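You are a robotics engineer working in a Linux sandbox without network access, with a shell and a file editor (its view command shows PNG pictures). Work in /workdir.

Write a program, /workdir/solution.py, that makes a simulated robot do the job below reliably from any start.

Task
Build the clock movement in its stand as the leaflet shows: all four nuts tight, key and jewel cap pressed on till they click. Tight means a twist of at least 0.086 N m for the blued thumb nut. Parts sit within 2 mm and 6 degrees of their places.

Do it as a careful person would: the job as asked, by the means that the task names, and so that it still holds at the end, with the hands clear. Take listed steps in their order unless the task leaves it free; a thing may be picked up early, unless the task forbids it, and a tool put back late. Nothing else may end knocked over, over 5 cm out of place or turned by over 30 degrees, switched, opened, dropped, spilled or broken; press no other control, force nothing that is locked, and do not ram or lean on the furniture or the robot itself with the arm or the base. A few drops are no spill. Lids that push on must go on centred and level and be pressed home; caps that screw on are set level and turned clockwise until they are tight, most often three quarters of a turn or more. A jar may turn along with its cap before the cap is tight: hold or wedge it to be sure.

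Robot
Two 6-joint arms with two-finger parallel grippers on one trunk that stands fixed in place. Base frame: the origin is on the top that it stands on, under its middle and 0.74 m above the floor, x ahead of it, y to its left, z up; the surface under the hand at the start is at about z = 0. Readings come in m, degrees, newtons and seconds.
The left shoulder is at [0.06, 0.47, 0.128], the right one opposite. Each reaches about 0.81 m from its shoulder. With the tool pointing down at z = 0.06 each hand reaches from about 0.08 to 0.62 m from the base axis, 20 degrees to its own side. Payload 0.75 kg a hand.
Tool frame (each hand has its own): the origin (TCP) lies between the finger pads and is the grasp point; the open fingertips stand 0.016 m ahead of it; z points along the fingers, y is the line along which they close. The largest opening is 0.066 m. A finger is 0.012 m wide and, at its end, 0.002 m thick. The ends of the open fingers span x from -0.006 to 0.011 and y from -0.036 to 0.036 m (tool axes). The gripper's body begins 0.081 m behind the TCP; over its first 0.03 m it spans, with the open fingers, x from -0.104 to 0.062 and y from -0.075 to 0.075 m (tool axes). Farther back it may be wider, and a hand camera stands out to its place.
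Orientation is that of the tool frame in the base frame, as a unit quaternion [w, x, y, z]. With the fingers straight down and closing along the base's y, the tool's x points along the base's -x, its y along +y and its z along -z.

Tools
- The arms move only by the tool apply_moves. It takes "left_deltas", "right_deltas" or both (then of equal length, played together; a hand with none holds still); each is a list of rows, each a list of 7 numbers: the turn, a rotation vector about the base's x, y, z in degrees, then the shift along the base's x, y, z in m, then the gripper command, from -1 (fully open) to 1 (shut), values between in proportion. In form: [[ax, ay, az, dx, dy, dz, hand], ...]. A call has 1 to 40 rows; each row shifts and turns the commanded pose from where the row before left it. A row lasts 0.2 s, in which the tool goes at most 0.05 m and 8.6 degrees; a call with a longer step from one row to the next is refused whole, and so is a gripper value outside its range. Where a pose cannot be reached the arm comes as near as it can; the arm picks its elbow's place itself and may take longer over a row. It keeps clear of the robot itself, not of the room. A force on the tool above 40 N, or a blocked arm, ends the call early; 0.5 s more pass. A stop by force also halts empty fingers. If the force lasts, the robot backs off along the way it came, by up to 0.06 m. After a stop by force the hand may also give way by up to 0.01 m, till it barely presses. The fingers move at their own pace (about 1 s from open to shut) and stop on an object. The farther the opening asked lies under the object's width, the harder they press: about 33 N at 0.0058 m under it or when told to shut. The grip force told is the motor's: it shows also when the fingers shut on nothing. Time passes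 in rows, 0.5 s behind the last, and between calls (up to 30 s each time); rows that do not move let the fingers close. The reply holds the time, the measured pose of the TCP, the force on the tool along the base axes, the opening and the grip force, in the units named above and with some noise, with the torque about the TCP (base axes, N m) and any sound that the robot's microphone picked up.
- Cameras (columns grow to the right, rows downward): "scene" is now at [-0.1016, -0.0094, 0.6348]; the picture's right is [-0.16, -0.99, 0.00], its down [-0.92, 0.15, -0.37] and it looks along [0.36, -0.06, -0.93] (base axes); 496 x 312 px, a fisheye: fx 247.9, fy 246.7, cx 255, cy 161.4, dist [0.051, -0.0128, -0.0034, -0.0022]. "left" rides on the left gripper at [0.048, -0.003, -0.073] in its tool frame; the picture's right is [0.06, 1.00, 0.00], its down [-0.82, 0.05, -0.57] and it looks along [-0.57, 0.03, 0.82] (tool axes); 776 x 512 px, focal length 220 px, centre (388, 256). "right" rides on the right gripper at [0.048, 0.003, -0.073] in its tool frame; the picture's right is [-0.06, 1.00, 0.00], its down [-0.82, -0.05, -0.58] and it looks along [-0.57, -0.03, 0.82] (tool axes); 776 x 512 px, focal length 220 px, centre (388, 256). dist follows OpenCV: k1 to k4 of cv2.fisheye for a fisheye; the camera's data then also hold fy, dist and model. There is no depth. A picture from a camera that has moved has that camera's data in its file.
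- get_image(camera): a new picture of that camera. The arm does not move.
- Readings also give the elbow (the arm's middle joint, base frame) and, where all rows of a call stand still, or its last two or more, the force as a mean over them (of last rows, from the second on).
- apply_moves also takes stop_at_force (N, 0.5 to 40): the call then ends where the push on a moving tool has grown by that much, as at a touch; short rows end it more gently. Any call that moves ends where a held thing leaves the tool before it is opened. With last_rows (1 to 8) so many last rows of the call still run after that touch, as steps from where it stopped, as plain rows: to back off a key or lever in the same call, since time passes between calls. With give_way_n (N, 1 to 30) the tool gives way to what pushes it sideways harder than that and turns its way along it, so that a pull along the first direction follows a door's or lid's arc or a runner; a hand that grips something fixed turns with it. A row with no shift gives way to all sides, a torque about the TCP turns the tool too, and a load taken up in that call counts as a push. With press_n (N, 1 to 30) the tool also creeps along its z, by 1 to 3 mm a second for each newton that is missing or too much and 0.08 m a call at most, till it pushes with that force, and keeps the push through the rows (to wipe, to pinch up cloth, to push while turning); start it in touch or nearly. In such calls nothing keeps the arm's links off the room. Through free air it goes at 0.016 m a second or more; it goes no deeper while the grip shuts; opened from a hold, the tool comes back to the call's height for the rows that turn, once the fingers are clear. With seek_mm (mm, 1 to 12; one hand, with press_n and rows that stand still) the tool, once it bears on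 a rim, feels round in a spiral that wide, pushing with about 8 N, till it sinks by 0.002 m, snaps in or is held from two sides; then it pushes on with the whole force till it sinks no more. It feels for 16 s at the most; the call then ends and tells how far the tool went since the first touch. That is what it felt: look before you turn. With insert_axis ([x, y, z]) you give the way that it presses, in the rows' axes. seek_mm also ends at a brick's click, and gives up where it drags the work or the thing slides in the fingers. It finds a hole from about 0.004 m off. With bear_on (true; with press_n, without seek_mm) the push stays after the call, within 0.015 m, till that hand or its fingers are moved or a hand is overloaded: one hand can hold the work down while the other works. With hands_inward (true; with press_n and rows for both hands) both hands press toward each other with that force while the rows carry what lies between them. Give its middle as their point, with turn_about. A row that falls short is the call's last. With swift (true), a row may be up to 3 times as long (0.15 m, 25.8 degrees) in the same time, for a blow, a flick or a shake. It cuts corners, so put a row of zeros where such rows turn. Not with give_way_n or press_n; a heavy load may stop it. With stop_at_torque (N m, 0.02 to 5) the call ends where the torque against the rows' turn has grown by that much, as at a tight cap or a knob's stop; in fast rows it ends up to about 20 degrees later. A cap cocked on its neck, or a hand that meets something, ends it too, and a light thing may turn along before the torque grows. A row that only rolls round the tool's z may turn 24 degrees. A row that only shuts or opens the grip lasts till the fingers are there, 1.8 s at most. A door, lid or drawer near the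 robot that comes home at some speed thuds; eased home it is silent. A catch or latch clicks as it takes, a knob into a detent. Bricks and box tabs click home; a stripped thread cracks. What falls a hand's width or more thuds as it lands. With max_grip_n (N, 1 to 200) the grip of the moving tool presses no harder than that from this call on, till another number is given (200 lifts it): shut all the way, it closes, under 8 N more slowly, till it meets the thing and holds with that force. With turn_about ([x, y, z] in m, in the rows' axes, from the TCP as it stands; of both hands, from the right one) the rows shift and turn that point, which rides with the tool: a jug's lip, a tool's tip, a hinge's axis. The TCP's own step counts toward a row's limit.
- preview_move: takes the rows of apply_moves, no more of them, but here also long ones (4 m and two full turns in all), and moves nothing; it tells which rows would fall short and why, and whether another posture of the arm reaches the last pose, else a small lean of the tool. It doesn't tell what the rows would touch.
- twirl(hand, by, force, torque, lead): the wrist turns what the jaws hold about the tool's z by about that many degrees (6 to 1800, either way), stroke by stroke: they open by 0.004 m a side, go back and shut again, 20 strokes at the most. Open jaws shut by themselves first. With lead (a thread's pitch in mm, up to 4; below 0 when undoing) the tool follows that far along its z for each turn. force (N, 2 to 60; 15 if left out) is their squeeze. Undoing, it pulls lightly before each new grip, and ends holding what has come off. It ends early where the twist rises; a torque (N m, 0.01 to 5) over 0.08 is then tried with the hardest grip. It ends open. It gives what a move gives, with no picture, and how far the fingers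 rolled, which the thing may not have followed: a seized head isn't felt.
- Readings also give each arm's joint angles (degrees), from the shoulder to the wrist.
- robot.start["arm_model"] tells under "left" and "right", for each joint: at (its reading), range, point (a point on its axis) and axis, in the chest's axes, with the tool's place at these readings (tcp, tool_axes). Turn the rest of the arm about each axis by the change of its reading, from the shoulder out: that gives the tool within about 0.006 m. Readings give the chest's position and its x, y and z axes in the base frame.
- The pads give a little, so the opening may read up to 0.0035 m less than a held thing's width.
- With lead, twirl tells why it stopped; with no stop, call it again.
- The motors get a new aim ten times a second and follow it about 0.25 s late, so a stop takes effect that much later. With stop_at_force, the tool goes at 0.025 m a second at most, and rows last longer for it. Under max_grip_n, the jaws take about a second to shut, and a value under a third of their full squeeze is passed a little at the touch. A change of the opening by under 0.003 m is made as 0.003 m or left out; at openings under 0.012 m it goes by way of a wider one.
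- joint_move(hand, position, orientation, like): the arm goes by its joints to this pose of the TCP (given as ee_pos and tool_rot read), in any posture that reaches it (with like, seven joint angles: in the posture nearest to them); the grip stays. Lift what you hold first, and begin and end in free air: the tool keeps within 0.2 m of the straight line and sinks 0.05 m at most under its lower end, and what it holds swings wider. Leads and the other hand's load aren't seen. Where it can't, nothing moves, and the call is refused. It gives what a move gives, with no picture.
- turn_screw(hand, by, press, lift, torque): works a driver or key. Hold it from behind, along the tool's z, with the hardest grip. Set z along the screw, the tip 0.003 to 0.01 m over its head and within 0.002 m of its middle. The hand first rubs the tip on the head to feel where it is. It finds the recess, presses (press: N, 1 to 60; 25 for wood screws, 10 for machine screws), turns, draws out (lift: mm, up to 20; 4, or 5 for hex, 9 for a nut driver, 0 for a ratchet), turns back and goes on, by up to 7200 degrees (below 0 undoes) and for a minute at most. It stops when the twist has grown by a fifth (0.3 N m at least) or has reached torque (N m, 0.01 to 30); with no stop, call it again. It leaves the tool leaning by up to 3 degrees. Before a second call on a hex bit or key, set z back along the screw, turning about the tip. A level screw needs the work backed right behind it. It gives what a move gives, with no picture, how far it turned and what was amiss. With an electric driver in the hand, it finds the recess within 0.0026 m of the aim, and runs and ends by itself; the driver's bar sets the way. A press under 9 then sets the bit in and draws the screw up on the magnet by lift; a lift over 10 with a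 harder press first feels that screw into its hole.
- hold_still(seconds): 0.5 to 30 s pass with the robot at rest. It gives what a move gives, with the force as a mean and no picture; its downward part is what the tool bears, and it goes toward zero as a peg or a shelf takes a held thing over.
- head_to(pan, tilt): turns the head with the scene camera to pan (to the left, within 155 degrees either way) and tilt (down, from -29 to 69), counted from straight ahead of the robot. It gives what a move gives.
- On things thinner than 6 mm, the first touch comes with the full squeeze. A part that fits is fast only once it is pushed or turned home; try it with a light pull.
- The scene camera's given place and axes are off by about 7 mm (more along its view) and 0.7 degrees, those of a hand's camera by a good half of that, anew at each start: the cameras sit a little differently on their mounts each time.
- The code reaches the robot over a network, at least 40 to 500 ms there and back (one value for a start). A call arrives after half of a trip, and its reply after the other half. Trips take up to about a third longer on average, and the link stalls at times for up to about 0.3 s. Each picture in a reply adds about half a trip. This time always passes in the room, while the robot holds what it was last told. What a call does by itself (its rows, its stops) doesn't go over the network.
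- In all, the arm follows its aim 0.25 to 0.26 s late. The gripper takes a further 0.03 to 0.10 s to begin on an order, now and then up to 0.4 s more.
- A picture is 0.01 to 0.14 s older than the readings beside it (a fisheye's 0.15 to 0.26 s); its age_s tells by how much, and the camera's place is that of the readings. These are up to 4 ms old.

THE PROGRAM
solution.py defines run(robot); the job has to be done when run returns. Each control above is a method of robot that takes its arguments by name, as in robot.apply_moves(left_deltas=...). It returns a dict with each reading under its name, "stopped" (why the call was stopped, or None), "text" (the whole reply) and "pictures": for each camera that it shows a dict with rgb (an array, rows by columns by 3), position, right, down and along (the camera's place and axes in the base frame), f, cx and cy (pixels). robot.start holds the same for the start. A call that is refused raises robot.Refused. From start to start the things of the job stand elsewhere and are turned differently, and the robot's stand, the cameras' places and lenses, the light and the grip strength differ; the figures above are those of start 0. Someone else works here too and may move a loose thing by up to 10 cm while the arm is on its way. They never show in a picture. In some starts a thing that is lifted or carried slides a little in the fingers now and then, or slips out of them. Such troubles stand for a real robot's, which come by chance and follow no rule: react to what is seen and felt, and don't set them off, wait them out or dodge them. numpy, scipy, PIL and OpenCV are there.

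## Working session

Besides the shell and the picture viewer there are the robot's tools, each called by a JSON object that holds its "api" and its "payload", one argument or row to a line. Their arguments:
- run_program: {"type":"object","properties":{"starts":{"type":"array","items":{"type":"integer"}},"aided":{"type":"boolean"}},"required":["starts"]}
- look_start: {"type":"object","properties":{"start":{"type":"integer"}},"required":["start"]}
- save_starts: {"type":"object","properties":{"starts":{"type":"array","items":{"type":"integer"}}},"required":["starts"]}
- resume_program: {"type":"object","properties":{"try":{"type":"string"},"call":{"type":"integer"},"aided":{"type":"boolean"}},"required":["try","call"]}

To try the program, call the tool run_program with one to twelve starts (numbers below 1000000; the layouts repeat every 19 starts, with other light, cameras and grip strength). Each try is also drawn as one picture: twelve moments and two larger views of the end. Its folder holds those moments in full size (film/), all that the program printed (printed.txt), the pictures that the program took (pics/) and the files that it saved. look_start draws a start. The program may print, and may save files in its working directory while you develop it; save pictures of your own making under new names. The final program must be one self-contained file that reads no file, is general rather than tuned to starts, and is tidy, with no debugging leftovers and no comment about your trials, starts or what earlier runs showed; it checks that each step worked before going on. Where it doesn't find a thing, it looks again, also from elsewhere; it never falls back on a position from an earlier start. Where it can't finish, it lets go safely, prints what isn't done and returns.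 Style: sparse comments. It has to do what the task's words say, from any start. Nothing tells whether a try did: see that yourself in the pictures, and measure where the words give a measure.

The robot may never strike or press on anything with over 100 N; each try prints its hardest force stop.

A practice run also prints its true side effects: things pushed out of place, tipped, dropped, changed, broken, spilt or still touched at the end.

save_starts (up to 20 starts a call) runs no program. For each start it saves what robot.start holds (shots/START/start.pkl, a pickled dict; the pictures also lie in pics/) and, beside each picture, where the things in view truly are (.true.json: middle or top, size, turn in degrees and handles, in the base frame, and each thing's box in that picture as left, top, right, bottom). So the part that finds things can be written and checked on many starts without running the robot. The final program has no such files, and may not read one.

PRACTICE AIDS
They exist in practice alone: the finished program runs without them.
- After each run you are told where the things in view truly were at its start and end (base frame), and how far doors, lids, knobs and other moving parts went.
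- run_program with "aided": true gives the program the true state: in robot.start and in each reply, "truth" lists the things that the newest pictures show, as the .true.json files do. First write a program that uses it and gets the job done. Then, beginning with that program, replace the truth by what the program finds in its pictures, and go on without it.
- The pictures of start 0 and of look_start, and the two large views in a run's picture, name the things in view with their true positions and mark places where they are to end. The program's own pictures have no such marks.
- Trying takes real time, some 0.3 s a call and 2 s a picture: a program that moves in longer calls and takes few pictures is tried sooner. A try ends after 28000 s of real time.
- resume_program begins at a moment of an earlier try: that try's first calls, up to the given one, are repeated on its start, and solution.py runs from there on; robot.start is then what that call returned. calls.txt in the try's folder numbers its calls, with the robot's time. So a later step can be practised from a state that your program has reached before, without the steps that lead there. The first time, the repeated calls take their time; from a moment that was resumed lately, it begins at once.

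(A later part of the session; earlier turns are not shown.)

```bash
cd /workdir; cat src/d_shapes.py src/f_plan.py src/h_bench.py src/i_scout.py
```

```text
PLATE_TOP = 24.0
ARBOR = (-50.2, 0.0)
PINS = [(-22.0, 0.0), (2.66, 0.0), (24.3, 0.0), (43.45, 0.0), (62.5, 0.0)]
STUDS = [(x, y) for x in (-50.2, 13.5) for y in (-33.1, 33.1)]
FINGER_OUTLINE = [(-25.2, 6.6, -50), (-1.6, 0, 15.2), (7.3, 0.1, 15.5), (8.2, 1.7, 15.5), (17.2, 21.2, -29),
                  (25.5, 19, -38), (25.5, 200, -38)]


def finger_shape(width):
    shape = Shape(1.3)
    for side in (-1, 1):
        for a, b, outward in (((6.4, 0.11, 15.43), (-0.7, 0.01, 15.22), (0, -side, 0)),
                              ((-2.3, 0.2, 13.2), (-22.9, 5.96, -43.5), (0, -side, 0)),
                              ((8.5, 2.27, 14.04), (15.03, 16.49, -18.23), (1, 0, 0))):
            shape.line(*[(x, side * (width / 2 + y), z) for x, y, z in (a, b)], outward, sign=-1)
    return shape


def plate_shape(pins=True):
    shape, long, wide, corner = Shape(2.0), 78, 42, 8.2
    for k in (-1, 1):
        shape.line((corner - long, k * wide, 0), (long - corner, k * wide, 0), (0, k, 0), sign=1)
        shape.line((k * long, corner - wide, 0), (k * long, wide - corner, 0), (k, 0, 0), sign=1)
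        shape.line((-80, k * 49.85, -5), (80, k * 49.85, -5), (0, k, 0), weight=0.5)
        shape.line((k * 87.75, -44, -5), (k * 87.75, 44, -5), (k, 0, 0), weight=0.5)
    for (i, j), start in zip(((1, 1), (-1, 1), (-1, -1), (1, -1)), (0, 90, 180, 270)):
        shape.ring(corner, 0, (i * (long - corner), j * (wide - corner)), (start, start + 90), sign=1)
    posts = [(ARBOR, 2.25, 62, 1.45), (PINS[4], 1.27, 57.7, 0.7)]
    posts += [(at, 1.27, 43.1, 0.7) for at in PINS[:4]] + [(at, 2.25, 53, 1.6) for at in STUDS]
    for at, radius, height, tip in posts * pins:
        shape.wall(radius, 1, 38, at).ring(radius, 0, at, sign=-1).ring(tip, height, at, weight=2)
        shape.solid(radius, 0, height - 1.5, at).solid(tip, 0, height, at)
    return shape


def tube(shape, radius, z0, z1, bore=0.0, foot=0.5):
    shape.wall(radius, z0 + 0.3, z1 - 0.3).solid(radius, z0, z1).ring(radius, z1)
    if foot:
        shape.ring(radius, z0, weight=foot)
    if bore:
        shape.ring(bore, z1, sign=-1, weight=2, face=UP)
    return shape


def barrel_shape():
    shape = tube(tube(Shape(1.5), 4.97, 16.1, 20, 2.6), 20.8, 3.4, 16.1)
    return shape.ring(23.4, 3.4, weight=0.4).solid(23.4, 0.8, 3.4)


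def wheel_shape(level, outer, inner):
    shape = tube(Shape(1.0), 3.55, level + 1, 37, 1.41, foot=0).ring(outer, level, weight=0.4)
    shape.ring(inner, level, face=UP).ring(inner, level - 2, face=-UP).solid(outer, level - 2, level, bore=inner)
    shape.ring(5.66, level, weight=0.5).solid(5.4, level - 2, level)
    return shape.wall(4.4, 1, level - 4, weight=0.7).solid(4.4, 0, level - 2).ring(4.4, 0, weight=0.3)


def anchor_shape():
    shape = Shape(0.8).wall(3.87, 0.3, 36.7, weight=0.5).ring(3.87, 0, weight=0.5).ring(3.87, 37)
    shape.solid(3.87, 0, 37).ring(1.48, 37, sign=-1, weight=2)
    for k in (-1, 1):
        knees = np.array([(-0.05, 3.8 * k), (-4.97, 11.78 * k), (-12.98, 14.08 * k)])
        for a, b in zip(knees, knees[1:]):
            bar(shape, a, b, 1.49, 29.9, 32, 0.8)
    return shape


def bar(shape, a, b, half, z0, z1, trim):
    a, b = np.array(a, float), np.array(b, float)
    along = np.r_[unit(b - a), 0]
    for out in (np.cross(UP, along), np.cross(along, UP)):
        for z, weight in ((z1, 1), (z0, 0.5)):
            shape.line(np.r_[a, z] + out * half + along * trim, np.r_[b, z] + out * half - along * trim, out, weight=weight)
    for t in np.linspace(0, 1, int(norm(b - a) / half * 1.2) + 2):
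        shape.solid(half, z0, z1, a + (b - a) * t)


def pillar_shape():
    shape = Shape(1.0).wall(4.75, 5, 15).wall(4.75, 23, 33).wall(5.55, 18, 20).solid(4.75, 0, 35)
    shape.ring(5.45, 37.5).wall(5.45, 35, 37.5).solid(5.45, 35, 37.5, bore=3.6).ring(3.43, 38, sign=-1, weight=1.5, face=UP)
    return shape.ring(5.45, 0.5).wall(5.45, 0.5, 3).solid(5.45, 0.5, 3).ring(3.43, 0, sign=-1, weight=1.5, face=-UP)


def bridge_shape(plain, jewelled, bars):
    shape = Shape(1.2)
    for at in plain + jewelled:
        shape.ring(6.8, 5, at).ring(6.8, 0, at, weight=0.5).solid(6.8, 0, 5, at)
        if at in plain:
            shape.ring(2.85, 5, at, weight=1.5)
        else:
            shape.ring(3.7, 5, at, weight=1.5).ring(1.94, 5, at, sign=-1)
    for a, b in bars:
        bar(shape, a, b, 4.85, 0, 4.6, 6)
    return shape


def nut_shape():
    shape = tube(Shape(1.0), 9, 3.9, 11, 2.77, foot=0.4).solid(6, 0, 3.9)
    return shape.ring(2.77, 0, sign=-1, weight=2, face=-UP)


def ratchet_shape():
    return tube(Shape(1.0), 6.44, 3.6, 8, 2.64).ring(14.5, 3.6).ring(14.5, 0.7).solid(14.5, 0.7, 3.6)


def balance_shape():
    shape = tube(Shape(1.0), 4.24, 6, 9, 1.52, foot=0).solid(4.24, 0, 9).solid(16.04, 3, 6.1, bore=13.2)
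    return shape.ring(16.04, 6.1).ring(13.2, 6.1).ring(16.04, 3, weight=0.6)


def cap_shape():
    return tube(Shape(0.8), 5.5, 0, 7.66, foot=0.6).ring(2.73, 8, weight=1.5)


def key_shape():
    shape = Shape(1.0).wall(4.74, 0.3, 16).solid(4.74, 0, 16).ring(4.74, 0).ring(3.87, 20.1, weight=0.7).solid(3.87, 0, 20.1)
    for at in ((-12.65, 22.2), (12.65, 22.2)):
        shape.solid(9.25, -1.8, 1.8, at, upright=True)
        for k in (-1, 1):
            shape.ring(9.25, 1.8 * k, at, upright=True)
    return shape


class Kind:
    """A kind of part. Grips are (fingertips' place, width, cost), seats are (x, y, z, top of the pin)."""

    def __init__(self, name, shape, grips, seats, period=0, headings=None, entry=3.0, crown=0.0):
        self.name, self.shape, self.grips, self.seats, self.period = name, shape, grips, seats, period
        self.headings, self.entry, self.crown = headings or range(0, 360, 15), entry, crown
        self.cloud = shape.cloud()
        self.height = self.cloud[:, 2].max()
        self.middle = np.array([0, 0, self.height / 2])
        self.radius = np.hypot(*self.cloud[:, :2].T).max()
        self.spins = range(0, 360, period or 15)


def wheel_kind(name, pin, level, outer, inner, tips):
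    return Kind(name, wheel_shape(level, outer, inner), [((0, 0, tips), 7, 0)], [(*PINS[pin], 0, 43.1)])


PLATE, PLATE_RIM = plate_shape(), plate_shape(False)
ENDS, JEWELS = [(0, -33.1), (0, 33.1)], [(x - 13.5, 0) for x, _ in PINS]
SPOKES = [((0, 0), end) for end in ENDS]
BAR_GRIPS = [((0, y, 1.5), 9.7, 0) for y in (-17, 17)]
BARREL = Kind("spring barrel", barrel_shape(), [((0, 0, 7), 41.6, 0)], [(*ARBOR, 0, 62)])
LARGE = wheel_kind("large wheel", 0, 19.55, 20.05, 17.16, 28)
MEDIUM = wheel_kind("medium wheel", 1, 23.6, 17, 14.16, 29.5)
SMALL = wheel_kind("small wheel", 2, 27.65, 14.5, 11.63, 32)
ESCAPE = wheel_kind("escape wheel", 3, 31.65, 10.35, 8.07, 34.3)
ANCHOR = Kind("pallet anchor", anchor_shape(), [((0, 0, 34.6), 7.7, 0), ((0, 0, 20), 7.7, 2)], [(*PINS[4], 0, 57.7)], 360)
PILLAR = Kind("pillar", pillar_shape(), [((0, 0, 28), 10, 0)], [(*at, 0, 53) for at in STUDS])
CROSS = Kind("cross bridge", bridge_shape(ENDS, JEWELS, SPOKES + [JEWELS[:2], JEWELS[2:4], JEWELS[3:]]), BAR_GRIPS,
             [(13.5, 0, 38, 57.7)], 360, (90, 270), 7.5)
STRAIGHT = Kind("straight bridge", bridge_shape(ENDS + [(0, 0)], [], SPOKES), BAR_GRIPS, [(*ARBOR, 38, 62)], 180, (90, 270), 12)
NUT = Kind("thumb nut", nut_shape(), [((0, 0, 6), 18.5, 0)], [(*at, 43, 53) for at in STUDS], entry=2.5)
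BALANCE = Kind("balance wheel", balance_shape(), [((0, 0, 3.5), 32, 0)], [(*PINS[4], 43, 57.7)])
RATCHET = Kind("ratchet wheel", ratchet_shape(), [((0, 0, 5.4), 12.9, 0)], [(*ARBOR, 43, 62)])
CAP = Kind("jewel cap", cap_shape(), [((0, 0, 3.5), 11.5, 0)], [(*PINS[4], 53.3, 57.7)], entry=1.5, crown=8)
KEY = Kind("winding key", key_shape(), [((0, 0, 11), 9.5, 0), ((0, 0, 4.5), 9.5, 0.5)], [(*ARBOR, 51, 62)], 180, (0, 90, 180, 270), crown=20.1)
UNDERSIDE_GRIPS = {BARREL: [((0, 0, 7), 46.8, 0)], ANCHOR: [((0, 0, 12), 7.7, 0)], NUT: [((0, 0, 8), 18.5, 0)],
                   CROSS: [((0, y, 3.3), 9.7, 0) for y in (-17, 17)], BALANCE: [((0, 0, 6.5), 32, 0)],
                   RATCHET: [((0, 0, 4.5), 29, 0)], CAP: [((0, 0, 4.5), 11.5, 0)],
                   **{wheel: [((0, 0, 8), 8.8, 0)] for wheel in (LARGE, MEDIUM, SMALL, ESCAPE)}}
REVERSIBLE = (PILLAR, STRAIGHT)
ORDER = [BARREL, LARGE, MEDIUM, SMALL, ESCAPE, ANCHOR, PILLAR, CROSS, STRAIGHT, NUT, BALANCE, RATCHET, CAP, KEY]
TIP = np.array([2.9, 0.0, 15.3])
PITCHES = (-62, -55, -45, -35, -22, -10, 0, 10, 20, 32, 42, 55)
UNDERHAND = [sign * pitch for pitch in range(70, 181, 10) for sign in (1, -1)]
PLAYS = ((14, 0), (8, 0.8))
MAP_ORIGIN, MAP_SIZE = np.array([-150, -700]), np.array([950, 1400])


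def cells(points):
    at = np.clip(points[..., :2] - MAP_ORIGIN + 0.5, 0, MAP_SIZE - 1).astype(int)
    return at[..., 0], at[..., 1]


def stamp(heights, points):
    np.maximum.at(heights, cells(points), points[:, 2])
    return heights


def widened(heights, margin):
    return cv2.dilate(heights, cv2.getStructuringElement(cv2.MORPH_ELLIPSE, (2 * margin + 1,) * 2))


def box_points(low, high, step):
    axes = [np.linspace(a, b, int((b - a) / step) + 2) for a, b in zip(low, high)]
    points = np.array(list(itertools.product(*axes)))
    return points[((points == low) | (points == high)).any(1)]


@functools.lru_cache(None)
def finger_points(width):
    slices = [box_points((-1.6 - 0.3 * back, 0.1 * back, 15.3 - back),
                         (7.6 + 0.22 * back, min(1.7 + 0.44 * back, 28), 15.3 - back), 3 + back / 6)
              for back in (0, 2, 4, 7, 10, 14, 18, 24, 30, 38, 46, 56, 70)]
    one = np.unique(np.vstack(slices), axis=0) + [0, width / 2, 0]
    return np.vstack([one, one * [1, -1, 1]])


BODY = np.vstack([box_points(*corners, 14) for corners in (
    ((-28, -75, -100), (28, 75, -81)), ((36, -14, -100), (62, 14, -73)), ((-104, -25, -150), (-40, 25, -85)),
    ((-35, -35, -220), (35, 35, -150)))])
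STAND = np.vstack([PLATE.cloud(), box_points((-88, -50, 0), (88, 50, 0), 0.7)])


class Part:
    """One loose part."""

    def __init__(self, kind, where):
        self.kind, self.pose, self.merit, self.usual = kind, where, 0.0, True

    @property
    def middle(self):
        return apply(self.pose, self.kind.middle)

    @property
    def tilt(self):
        return angle_between(self.pose[:3, 2], UP)

    def cloud(self):
        return apply(self.pose, self.kind.cloud)

    def squared(self):
        """Its pose, with a round part spun so that its y lies level and a reversible one counted as right way up."""
        if self.kind in REVERSIBLE and self.tilt > 90:
            return Part(self.kind, self.pose @ pose(rot_y(180), 2 * self.kind.middle)).squared()
        if self.kind.period:
            return self.pose
        return pose(rot_z(heading(self.pose[:3, 2]) * (self.tilt > 3)) @ rot_y(self.tilt * (self.tilt > 3)), self.pose[:3, 3])


class Room:
    """Height maps that tell how freely the hand can come down to a pose."""

    def __init__(self, heights):
        self.maps = [widened(heights, margin) for margin in (1, 3, 6, 10)]

    def crowding(self, tool, width):
        """0 where there is plenty of room, more where it is tight, None where the hand would touch."""
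        fingers, body = apply(tool, finger_points(round(width))), apply(tool, BODY)
        at = cells(fingers)
        free = sum((fingers[:, 2] - heights[at]).min() > 0.8 for heights in self.maps)
        above = (body[:, 2] - self.maps[3][cells(body)]).min()
        if not free or above < 4:
            return None
        return (0, 4, 1.2, 0.3, 0)[free] + 2 * max(0, 1 - above / 15)


def clearance(tool, width, heights):
    fingers = apply(tool, finger_points(round(width)))
    return (fingers[:, 2] - heights[cells(fingers)]).min()


class Grasp:
    """A way to hold a kind of part: the tool's pose in the part's frame."""

    def __init__(self, grip, yaw, pitch):
        self.point, self.width, self.cost = np.array(grip[0], float), grip[1], grip[2] + abs(pitch - 10) / 20 + 2 * (pitch > 40)
        axes = hand_axes(yaw, pitch)
        self.tool, self.yaw, self.pitch = pose(axes, self.point - axes @ TIP), yaw, pitch


def strain(arm, tool, rise=0.0):
    """How awkward a pose and the way up from it are for the arm; None if out of reach."""
    cost = 0.0
    for where in (tool, shifted(tool, UP * rise)):
        q = joints_for(arm.side, where, 590)
        if q is None or q[4] < 15:
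            return None
        span = norm(where[:3, 3] - 200 * where[:3, 2] - shoulder(arm.side))
        cost = max(cost, max(0, span - 540) / 40 + max(0, 35 - q[4]) / 10 + (q[3] / 70) ** 2 + (q[5] / 170) ** 4)
    return cost


class Site:
    """A part at a pose among other things, and the cost of holding it there."""

    def __init__(self, where, room, rise, cloud=np.zeros((0, 3))):
        self.pose, self.room, self.rise = where, room, rise
        self.own = stamp(np.full(MAP_SIZE, -99, np.float32), cloud)

    def cost(self, arm, grasp, spin=0):
        tool = self.pose @ pose(rot_z(spin)) @ grasp.tool
        effort = strain(arm, tool, self.rise) if tool[2, 2] < -0.42 else None
        if effort is not None:
            for play, extra in PLAYS:
                crowding = self.room.crowding(tool, grasp.width + play)
                if crowding is not None and clearance(tool, grasp.width + play, self.own) > 0:
                    grazing = np.clip(3 - clearance(tool, grasp.width + 4, self.own), 0, 3)
                    yield effort + crowding + extra + grazing, play, spin

    def best(self, arm, grasp, spins=(0,)):
        """The least cost with its play of the fingers and its spin of the part."""
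        return min((option for spin in spins for option in self.cost(arm, grasp, spin)), default=(np.inf, 0, 0))


class Plan:
    def __init__(self, arm, grasp, take, put, where):
        self.arm, self.grasp, self.cost = arm, grasp, grasp.cost + take[0] + put[0]
        self.opening, self.release = grasp.width + take[1], grasp.width + put[1]
        self.goal, self.spin = where, put[2]


def takes(arms, kind, source, grips, pitches):
    """The grasps that suit a site; of a round part, only the best heading for each grip and pitch."""
    for arm, grip, pitch in itertools.product(arms, grips, pitches):
        grasps = [Grasp(grip, yaw, pitch) for yaw in kind.headings]
        options = sorted(((source.best(arm, grasp), grasp) for grasp in grasps), key=lambda option: option[0])
        for take, grasp in options if kind.period else options[:1]:
            if take[0] < np.inf:
                yield arm, grasp, take


def plans(options, goal, spins):
    """The ways to bring a part to a site with one of these takes, cheapest first."""
    found = [Plan(arm, grasp, take, goal.best(arm, grasp, spins), goal.pose) for arm, grasp, take in options]
    return sorted((plan for plan in found if plan.cost < np.inf), key=lambda plan: plan.cost)


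def laid(kind, axes, spot, level):
    """The pose in which a part so turned has its middle over the spot and rests on the level."""
    points = kind.cloud @ axes.T
    middle = (points.min(0) + points.max(0)) / 2
    return pose(axes, (spot[0] - middle[0], spot[1] - middle[1], level - points[:, 2].min()))


def righting_plans(options, kind, room, spot):
    """The ways to let a part go over a spot as nearly upright as the hand can lean, best first."""
    found = []
    for (arm, grasp, take), yaw, lean in itertools.product(options, (-45, 0, 45), range(-60, 71, 10)):
        axes = hand_axes(heading(spot - shoulder(arm.side)) + yaw, lean) @ grasp.tool[:3, :3].T
        for drop in (0, 8, 16, 24):
            where = laid(kind, axes, spot, drop)
            effort = strain(arm, where @ grasp.tool, 50)
            crowding = effort is not None and room.crowding(where @ grasp.tool, grasp.width + 14)
            if crowding is not None and effort is not None:
                cost = effort + crowding + drop / 8 + angle_between(axes[:, 2], UP) / 3
                found.append(Plan(arm, grasp, (take[0] - grasp.cost, *take[1:]), (cost, 14, 0), where))
                break
    return sorted(found, key=lambda plan: plan.cost)
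STILL = np.zeros(6)
TRAVEL = 165.0
HAND = np.vstack([BODY, finger_points(66)[::3], finger_points(0)[::3]])


def aimed(arm, point, axes, distance, row=140):
    """The tool's pose that shows a point at this distance and picture row."""
    ray = arm.lens[:3, :3] @ unit([0, (row - 256) / 220, 1])
    return pose(axes, np.array(point, float) - axes @ (arm.lens[:3, 3] + distance * ray))


class Bench:
    """Both arms, their calibration and the plate."""

    def __init__(self, robot):
        self.robot = robot
        self.arms = [Arm(robot, name, self.take) for name in ("right", "left")]
        self.calibration = Calibration(self.arms)
        self.built, self.works, self.sounds = PLATE, STAND, ""
        self.parts, self.ground = [], fine(FIXED)

    def take(self, reply):
        self.sounds += str(reply.get("heard") or "")
        for arm in self.arms:
            arm.take(reply)

    @property
    def plate(self):
        return self.calibration.plate

    @property
    def clicked(self):
        return "snap" in self.sounds or "click" in self.sounds

    def other(self, arm):
        return self.arms[arm is self.arms[0]]

    def park(self, arm):
        home = pose(hand_axes(40 * arm.side), (290, -340 * arm.side, 230))
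        if norm(gap(home, arm.tool)[3:]) > 40:
            self.travel(arm, home)

    def heights(self, without=None, ground=None):
        heights = stamp((self.ground if ground is None else ground).copy(), apply(self.plate, self.works))
        for part in self.parts:
            if part is not without:
                stamp(heights, part.cloud())
        return heights

    def headroom(self):
        """A function that tells how far a hand at a pose is above everything near it."""
        heights = cv2.dilate(self.heights(), np.ones((31, 31)))

        def above(tool):
            points = apply(tool, HAND)
            return (points[:, 2] - heights[cells(points)]).min()
        return above

    def travel(self, arm, target, level=TRAVEL):
        """Rises, crosses over on a way that is free and comes down on the target."""
        here, above, routes = arm.tool, self.headroom(), []
        for detour, top in itertools.product((False, True), (level, level + 45, level + 90)):
            rise, sink = ([arm.raised(tool, z) for z in np.arange(top, tool[2, 3] + 5, -25)] for tool in (here, target))
            via = [pose(hand_axes(55 * arm.side), (240, -190 * arm.side, top))] * detour
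            stops = [(rise + [here])[0], *via, (sink + [target])[0]]
            crossing = [tool for leg in zip(stops, stops[1:]) for tool in arm.arc(*leg)]
            tight = sum(above(tool) < 10 + 35 * (arm.grip == 1) for tool in crossing)
            routes.append((tight + 1.5 * detour, len(routes), [*rise[::-1], *crossing, *sink[1:], target]))
            if not tight:
                break
        return arm.go(*min(routes)[2], speed=40, within=14)

    def look(self, arm):
        arm.rows([STILL] * 2)
        return arm.look()

    def see_plate(self, view):
        expected = self.calibration.expected(view)
        doubt = np.sqrt(np.diag(np.linalg.inv(expected))[3:].sum())
        prior, starts = expected / 25, [self.plate]
        if doubt > 2:
            offsets, starts = lattice(min(3 * doubt, 60), 1.5), []
            for yaw, rise in itertools.product(*[(0,) if doubt < 8 else (-1, 0, 1)] * 2):
                where = nudged(self.plate, np.array([0, 0, 3.5 * yaw, 0, 0, 9 * rise]))
                scores = scan(PLATE_RIM, [view], where, offsets)
                starts.append((scores.max(), shifted(where, offsets[scores.argmax()])))
            starts = [fit(PLATE_RIM, [view], where, prior, self.plate, (10, 7, 5, 3, 2)).pose
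                      for _, where in sorted(starts, key=lambda s: -s[0])[:3]]
        found = max((fit(self.built, [view], where, prior, self.plate) for where in starts), key=lambda f: f.score)
        return found, prior

    def learn_from(self, view):
        """Improves the calibration and returns the plate's pose as this view has it, or None."""
        found, prior = self.see_plate(view)
        if found.score < 0.38 or found.seen < 0.1:
            return None
        seen = inverse(view.pose) @ found.pose
        self.calibration.add_plate(view, found, prior)
        self.calibration.solve()
        return view.arm.place(view).pose @ seen

    def plate_looks(self, arm):
        middle = self.plate[:3, 3] + UP * 10
        ahead = heading(middle - shoulder(arm.side))
        for yaw, pitch, roll, distance, row in itertools.product((-70, -35, 0, 35, 70), (-15, 5, 25, 40), (-20, 0, 20),
                                                                 (150, 190, 240), (100, 150)):
            tool = aimed(arm, middle, hand_axes(ahead + yaw, pitch, roll), distance, row)
            q = joints_for(arm.side, tool, 585)
            if q is not None and q[4] > 25 and abs(q[3]) < 70 and tool[2, 3] > 125 and (tool @ arm.lens)[2, 3] > 135:
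                yield tool

    def find_plate(self, arm):
        self.park(self.other(arm))
        for pan, tilt in ((0, 66), (20, 55), (-20, 55)):
            self.park(arm)
            self.take(self.robot.head_to(pan=pan, tilt=tilt))
            for guess in plate_guesses(self.robot.get_image(camera="scene")["pictures"]["scene"]):
                middle = guess[:3, 3]
                if not self.travel(arm, aimed(arm, middle, hand_axes(heading(middle - shoulder(arm.side)) - 40 * arm.side, 20), 210, 125)):
                    continue
                view, scores = self.look(arm), []
                ways = [guess @ pose(rot_z(half)) for half in (0, 180)]
                for way in ways:
                    self.calibration.restart(way)
                    scores.append(self.see_plate(view)[0].score)
                self.calibration.restart(ways[np.argmax(scores)])
                if self.learn_from(view) is not None:
                    return
        raise Unfinished("the plate was not found")

    def calibrate(self):
        """Learns the arms' errors and the plate's pose; returns the views it took."""
        views = []
        for arm in self.arms:
            self.park(arm)
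            for _ in range(2):
                self.calibration.add_fingers(self.look(arm))
                self.calibration.solve()
        self.calibration.commit()
        self.find_plate(self.arms[0])
        for arm in self.arms:
            self.park(self.other(arm))
            looks, good = list(self.plate_looks(arm)), 0
            looks.sort(key=lambda tool: abs(tool[2, 3] - 170) + 200 * abs(tool[2, 2] + 0.92))
            for attempt in range(min(20, len(looks))):
                gains = [self.calibration.gain(arm, tool) for tool in (looks if good else looks[:1])]
                if self.travel(arm, looks.pop(int(np.argmax(gains))), 140):
                    view = self.look(arm)
                    views.append(view)
                    good += self.learn_from(view) is not None
                    if good < 4:
                        self.calibration.add_fingers(view)
                if good == 9:
                    break
            if good < 4:
                raise Unfinished(f"the {arm.name} arm could not be calibrated")
            arm.mat = mat_colour([view for view in views if view.arm is arm])
        self.calibration.solve()
        self.calibration.commit()
        return [view.arm.place(view) for view in views]


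class Unfinished(Exception):
    pass


class Mishap(Exception):
    pass
class Scout(Bench):
    """Finding the loose parts."""

    layout = None

    def viewpoint(self, arm, spot, height, swivel, above):
        away = spot - shoulder(arm.side)
        for pitch in (20, 32, 5, -10, 42) if norm(away[:2]) > 230 else (-10, -20, 5):
            tool = aimed(arm, spot, hand_axes(heading(away) + swivel, pitch), height / np.cos(np.radians(pitch)), 105)
            for lift in (0, 25, 50):
                lifted = shifted(tool, UP * lift)
                q = joints_for(arm.side, lifted, 585)
                if q is not None and q[4] > 15 and above(lifted) > 25 and lifted[2, 3] > 80:
                    return lifted
        return None

    def look_at(self, sights, height):
        """Takes a picture of each (spot, swivel of the hand) with the nearer arm that can."""
        above, poses, views = self.headroom(), {arm: [] for arm in self.arms}, []
        for spot, swivel in sights:
            for arm in sorted(self.arms, key=lambda arm: arm.side * spot[1]):
                tool = self.viewpoint(arm, spot * [1, 1, 0], height, swivel * arm.side, above)
                if tool is not None:
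                    poses[arm].append(tool)
                    break
        for arm in sorted(self.arms, key=lambda arm: abs(arm.tool[1, 3])):
            while poses[arm]:
                self.park(self.other(arm))
                nearest = np.argmin([norm(gap(tool, arm.tool)) for tool in poses[arm]])
                if self.travel(arm, poses[arm].pop(nearest), 125):
                    views.append(self.look(arm))
        return views

    def bench_sights(self, turn_no):
        """Spots all over the bench; each further round looks from elsewhere."""
        swivel, shift = ((0, 0), (50, 45), (-50, -35))[turn_no % 3]
        spots = [np.array([x, y, 0]) for x in np.linspace(85, self.plate[0, 3] + 205, 4) - max(shift, 0) * 0.5
                 for y in np.linspace(-420, 420, 8) + shift]
        spots = [spot for spot in spots if min(norm((spot - shoulder(side))[:2]) for side in (1, -1)) > 190]
        spots += [shoulder(side) + rot_z(side * angle)[:, 0] * 155 for side in (1, -1) for angle in (5, 38, 70, 100)]
        return [(spot, swivel) for spot in spots]

    def identify(self, layout, wanted):
        """Adds the wanted parts that the layout shows, after a closer look at the doubtful ones."""
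        wanted, spots = list(wanted), layout.spots()
        for _ in range(3):
            found = recognise(layout, wanted, spots)
            sure = [part for part in found if part.merit > SURE and part.usual]
            doubts = [part.middle * [1, 1, 0] for part in found if part not in sure]
            for view in self.look_at(itertools.product(doubts, (-35, 35)), 150):
                layout.add(view)
            for part in sure:
                wanted.remove(part.kind)
            closer = [part for part in recognise(layout, wanted, doubts, thorough=True) if part.merit > FAIR]
            note('identify', len(spots), len(sure), [(p.kind.name, p.middle.round(), round(p.tilt), round(p.merit, 2)) for p in found if p not in sure], '->',
                 [(p.kind.name, p.middle.round(), round(p.tilt), round(p.merit, 2)) for p in closer])
            for part in closer:
                wanted.remove(part.kind)
            for part in sure + closer:
                self.parts.append(part)
                layout.explain(part)
            if not wanted or not doubts:
                break
            spots = [spot for spot in layout.spots() if all(norm(spot - doubt) > 15 for doubt in doubts)]

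    def survey(self, wanted, turn_no, views=()):
        """Maps the whole bench and finds all the wanted parts anew."""
        layout = Layout([*views, *self.look_at(self.bench_sights(turn_no), 195)], self.plate)
        self.parts, self.ground = [], layout.bare()
        self.identify(layout, wanted)
        self.ground, self.layout = layout.ground(), layout
        layout.views = []

    def search(self, wanted, near):
        """Looks for parts round a place, among the known ones."""
        sights = [(near, 0)] + [(near + rot_z(angle)[:, 0] * 85, swivel) for angle, swivel in zip(range(0, 360, 72), (30, -30) * 3)]
        layout = Layout(self.look_at(sights, 185), self.plate, self.layout)
        for part in self.parts:
            layout.explain(part)
        self.identify(layout, wanted)
```

```bash
cd /workdir; cat dev/full.py; for s in 3 4; do echo == $s; cat runs/028_start$s/printed.txt | cut -c1-200 | tail -12; done; grep -v "peck\|lower\|stroke" runs/028_start4/notes.txt | cut -c1-170 | tail -75
```

```text
from phys import *
import load,traceback
def run(robot):
    t=time.time();out=open('notes.txt','w');J=[]
    def note(*w):
        print(f'[{round(time.time()-t)}s {len(LOG)}p]',*w,file=out,flush=True)
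    load.note=note
    realprint=print
    def tell(*w): realprint(*w);note('PRINT',*w)
    load.print=tell
    init=Job.__init__
    def patched(s,r): init(s,r);record(s);J.append(s)
    Job.__init__=patched
    follow=Hold.follow
    def follow2(s,view):
        LOG[-1].update(kind=s.kind.name,before=s.settled.copy());follow(s,view);LOG[-1]['after']=s.pose.copy()
    Hold.follow=follow2
    try: load.run(robot)
    except Exception: note(traceback.format_exc());realprint(traceback.format_exc()[-600:])
    finally:
        j=J[0];pickle.dump((j.calibration.held,j.ground.astype(np.float16)),open('state.pkl','wb'))
        save_log(robot.start.get('truth'));realprint('real',round(time.time()-t),'s',len(LOG),'pics')
== 3
Trying again: the balance wheel is not in the fingers.
Trying again: the balance wheel is not on its pin.
Stopped: the balance wheel was not found. Not done: balance wheel, ratchet wheel, jewel cap, winding key.
real 2100 s 383 pics
== 4
Trying again: the fingers did not get down beside the large wheel.
Trying again: the large wheel does not go down its pin.
Trying again: the large wheel is not where it was.
Stopped: the pallet anchor does not go home. Not done: pallet anchor, pillar, pillar, pillar, pillar, cross bridge, straight bridge, thumb nut, thumb nut, thumb nut, thumb nut, balance wheel, ratchet 
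real 868 s 147 pics
[413s 79p]    follow 0 0.59 [-0.1 -0.2  0.3] [ 0.1 -0.  -0.1] [0.59 0.58 0.4  0.59 0.27 0.41 0.56 0.4  0.35]
[417s 80p]    follow 0 0.63 [-0.  -0.   0.1] [ 0.  0. -0.] [0.63 0.62 0.62 0.62 0.62 0.32 0.3  0.3  0.31]
[437s 81p]    follow 0 0.54 [ 0.  -0.8  0.2] [0.4 0.  0.2] [0.54 0.51 0.41 0.45 0.47 0.42 0.42 0.57 0.4 ]
[441s 82p]    follow 0.045 0.61 [-0.1 -3.  -0.5] [-0.2 -0.  -0.2] [0.56 0.5  0.4  0.61 0.52 0.35 0.59 0.4  0.6 ]
[462s 83p]    follow 0 0.61 [-0.1 -0.7  0.2] [0.1 0.1 0.1] [0.61 0.63 0.4  0.62 0.62 0.34 0.42 0.25 0.35]
[468s 84p]    follow 0 0.59 [-0.  -0.1  0. ] [-0.  0.  0.] [0.59 0.52 0.62 0.61 0.45 0.61 0.36 0.36 0.3 ]
[485s 84p] PRINT Trying again: the large wheel does not go down its pin.
[490s 85p]    follow 0 0.7 [ 0.1 -0.2 -0.2] [ 0.  -0.   0.1] [0.7  0.71 0.7  0.7  0.69 0.39 0.39 0.38 0.39]
[510s 86p] large wheel at [ 100. -110.   19.] tilt 0 right 90 10 cost 0.3 direct
[513s 87p]    sight 0.12 [-0.   0.  -0.   3.4 -7.7 -0.1]
[513s 87p] PRINT Trying again: the large wheel is not where it was.
[540s 95p] identify 9 0 [('large wheel', array([103., -98.,  17.]), 45, np.float64(0.47))] -> [('large wheel', array([104., -97.,  16.]), 48, np.float64(0.5))]
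[540s 95p] large wheel at [104. -97.  16.] tilt 48 left 195 -22 cost 3.1 direct
[544s 96p]    sight 0.77 [-0.8 -0.1  0.3 -0.4 -3.4 -0. ]
[546s 97p]    sight 0.75 [-0.2 -0.1  0.1  0.2 -0.2 -0.2]
[550s 97p]    reach [ 0.  -0.3 -0.3  0.2  0.3 -0.5] 0.7
[554s 98p]    follow 0 0.62 [0.6 0.7 1. ] [-0.1 -0.9  0.3] [0.62 0.64 0.63 0.64 0.62 0.59 0.48 0.42 0.54]
[560s 99p]    follow 0 0.64 [-0.4 -0.8 -0.9] [ 0.1 -0.1 -0.1] [0.64 0.65 0.64 0.64 0.65 0.64 0.42 0.47 0.22]
[565s 100p]    follow 0 0.46 [-0.2  0.3 -0.3] [ 0.1  0.1 -0.1] [0.46 0.47 0.47 0.39 0.24 0.19 0.23 0.25 0.37]
[588s 101p]    inspect 0.46 0.58 [-0.3  0.1 -0.  -0.4 -0.1 -1.2] [0.46 0.46 0.42 0.31 0.21 0.2 ]
[588s 101p] medium wheel at [488. 258.  20.] tilt 0 left 300 32 cost 1.8 direct
[593s 102p]    sight 0.73 [-0.1 -0.1  0.   0.8 -0.  -0. ]
[595s 103p]    sight 0.72 [-0.  -0.  -0.  -0.1  0.1  0.2]
[597s 103p]    reach [ 0.1  0.1 -0.1 -0.4  0.2  0.4] -1.1
[600s 104p]    follow 0 0.65 [ 0.  -0.5 -0.1] [0.2 0.1 0. ] [0.65 0.65 0.65 0.65 0.63 0.41 0.38 0.65 0.42]
[603s 105p]    follow 0 0.62 [-0.  -0.1  0.1] [ 0.   0.1 -0. ] [0.62 0.62 0.62 0.63 0.4  0.59 0.37 0.62 0.54]
[607s 106p]    follow 0 0.58 [ 0.1  0.2 -0.2] [-0. -0.  0.] [0.58 0.49 0.58 0.58 0.39 0.54 0.57 0.5  0.58]
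[624s 107p]    inspect 0.47 0.51 [ 0.5 -0.4  0.   0.1 -0.1  0.7] [0.47 0.25 0.19 0.19 0.16 0.14]
[624s 107p] small wheel at [165.  33.  20.] tilt 0 right 75 10 cost 0.3 direct
[627s 108p]    sight 0.8 [ 0.1  0.  -0.   2.4  2.   0.5]
[629s 109p]    sight 0.76 [ 0.   0.1  0.  -0.1 -0.2  0.7]
[632s 109p]    reach [-0.  -0.   0.1 -0.1 -0.5  3.5] -2.0
[634s 110p]    follow 0 0.71 [-0.4 -0.   0.2] [ 0.4 -0.4  0.1] [0.71 0.71 0.7  0.71 0.69 0.41 0.65 0.42 0.69]
[637s 111p]    follow 0 0.71 [ 0.1 -0.1 -0.1] [-0.  0.  0.] [0.71 0.71 0.71 0.71 0.58 0.7  0.37 0.71 0.33]
[641s 112p]    follow 0 0.72 [ 0.1  0.  -0. ] [-0. -0.  0.] [0.72 0.72 0.72 0.71 0.66 0.71 0.7  0.69 0.66]
[654s 113p]    inspect 0.72 0.57 [-0.1  0.  -0.  -0.1 -0.1  0.2] [0.72 0.71 0.23 0.22 0.18 0.18]
[655s 113p] escape wheel at [352. 147.  27.] tilt 0 left 270 32 cost 5.7 direct
[657s 114p]    sight 0.59 [-0.   0.  -0.  -0.9  0.8 -0.1]
[658s 115p]    sight 0.59 [-0.1  0.   0.  -0.1  0.2  0.3]
[661s 115p]    reach [ 0.2 -0.1 -0.3 -0.   0.8 -0.1] 2.5
[663s 116p]    follow 0.045 0.42 [-0.4 -8.1  0.3] [-0.1 -0.6 -0.1] [0.36 0.41 0.42 0.27 0.22 0.25 0.26 0.24 0.25]
[668s 117p]    follow 0 0.54 [-0.5  0.7  0.8] [ 0.1 -0.6  0. ] [0.54 0.41 0.57 0.42 0.36 0.35 0.36 0.37 0.32]
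[676s 118p]    follow 0 0.48 [-0.1 -0.3  0.1] [-0.  0.  0.] [0.48 0.51 0.51 0.49 0.22 0.32 0.47 0.27 0.32]
[685s 119p]    follow 0 0.49 [-0.   0.1  0.1] [-0.1  0.  -0. ] [0.49 0.51 0.35 0.35 0.36 0.31 0.34 0.33 0.31]
[691s 120p]    follow 0 0.47 [-0.  -0.1  0.1] [-0.   0.2 -0. ] [0.47 0.34 0.33 0.3  0.3  0.33 0.3  0.3  0.32]
[704s 121p]    follow 0 0.48 [ 0.5  0.  -1. ] [ 0.  -0.2  0. ] [0.48 0.31 0.31 0.32 0.29 0.3  0.2  0.21 0.32]
[707s 122p]    follow 0 0.47 [-0.2 -0.   0.4] [-0.   0.1 -0. ] [0.47 0.37 0.34 0.33 0.32 0.23 0.33 0.34 0.35]
[721s 123p]    follow 0.045 0.46 [-0.   8.2  0.1] [0.2 0.1 0. ] [0.41 0.46 0.46 0.29 0.23 0.34 0.23 0.29 0.29]
[725s 124p]    follow 0 0.48 [-0.1  0.3  0. ] [ 0.1 -0.3  0.1] [0.48 0.48 0.47 0.48 0.24 0.24 0.25 0.24 0.26]
[741s 125p]    follow 0.045 0.67 [ 0.3  0.5 -4.2] [ 0.1 -0.   0. ] [0.48 0.67 0.49 0.63 0.33 0.22 0.34 0.3  0.28]
[743s 126p]    follow 0 0.62 [ 0.1  0.2 -0.3] [ 0.  -0.  -0.1] [0.62 0.62 0.62 0.62 0.4  0.39 0.39 0.36 0.39]
[757s 127p]    inspect 0.46 0.52 [ 0.  -0.4  0.  -0.  -0.1  0.8] [0.46 0.27 0.19 0.16 0.16 0.15]
[757s 127p] pallet anchor at [171.  95.  20.] tilt 1 right 165 20 cost 1.3 direct
[761s 128p]    sight 0.83 [-0.1 -0.1 -0.3  4.2  2.   0.3]
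[762s 129p]    sight 0.77 [-0.2 -0.1 -0.1  0.1  0.1 -0.3]
[764s 129p]    reach [-0.  -0.   0.1 -0.1 -0.2 -0.6] 0.2
[766s 130p]    follow 0 0.86 [-0.1 -0.4  0. ] [-0.2 -0.  -0.1] [0.86 0.87 0.87 0.88 0.42 0.82 0.84 0.84 0.84]
[770s 131p]    follow 0 0.86 [-0.1  0.1 -0. ] [ 0.  0. -0.] [0.86 0.86 0.84 0.87 0.45 0.49 0.8  0.87 0.8 ]
[774s 132p]    follow 0 0.8 [-0.1 -0.1 -0. ] [ 0. -0.  0.] [0.8  0.82 0.81 0.82 0.4  0.74 0.42 0.81 0.81]
[795s 133p]    inspect 0.66 0.67 [-0.2  0.1  4.8  0.1 -0.1 -0.2] [0.66 0.66 0.38 0.34 0.34 0.32]
[803s 135p]    reach [-0.1  0.2  0.1 -0.7  0.2  1. ] -2.7
[806s 135p]    adjust -0.2 4.8 [-0.1  0.  -5.2  0.2  0.3 -0.2]
[810s 136p]    inspect 0.75 0.67 [0.  0.2 2.6 0.2 0.  0.6] [0.75 0.75 0.36 0.36 0.33 0.32]
[817s 138p]    reach [-0.3 -0.1  0.1 -0.1  0.1 -0.2] -0.9
[820s 138p]    adjust 0.6 2.6 [ 0.1  0.2 -2.6  0.2  0.2 -0. ]
[825s 139p]    inspect 0.71 0.67 [-0.3  0.   2.8  0.  -0.1  0.2] [0.71 0.71 0.38 0.36 0.34 0.32]
[833s 141p]    reach [ 0.2 -0.1  0.2 -0.6  0.2  0.4] 0.4
[836s 141p]    adjust 0.2 2.8 [ 0.2  0.2 -2.9  0.1  0.1 -0.1]
[841s 142p]    inspect 0.72 0.67 [-0.1  0.3  4.6  0.1 -0.1  0.7] [0.72 0.72 0.72 0.36 0.32 0.31]
[848s 144p]    reach [-0.   0.1 -0.2  0.2 -0.2 -0.6] 0.3
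[851s 144p]    adjust 0.7 4.6 [-0.  -0.1 -4.6  0.2  0.2 -0.1]
[855s 145p]    inspect 0.63 0.66 [0.2 0.3 7.2 0.2 0.1 1. ] [0.63 0.62 0.62 0.34 0.34 0.33]
[862s 147p]    reach [ 0.   0.1 -0.3  0.7 -0.4  0.2] -0.6
[865s 147p]    adjust 1.0 7.2 [ 0.2  0.2 -7.2  0.3  0.3 -0.2]
[867s 147p] PRINT Stopped: the pallet anchor does not go home. Not done: pallet anchor, pillar, pillar, pillar, pillar, cross bridge, straight bridge, thumb nut, thumb nu
```

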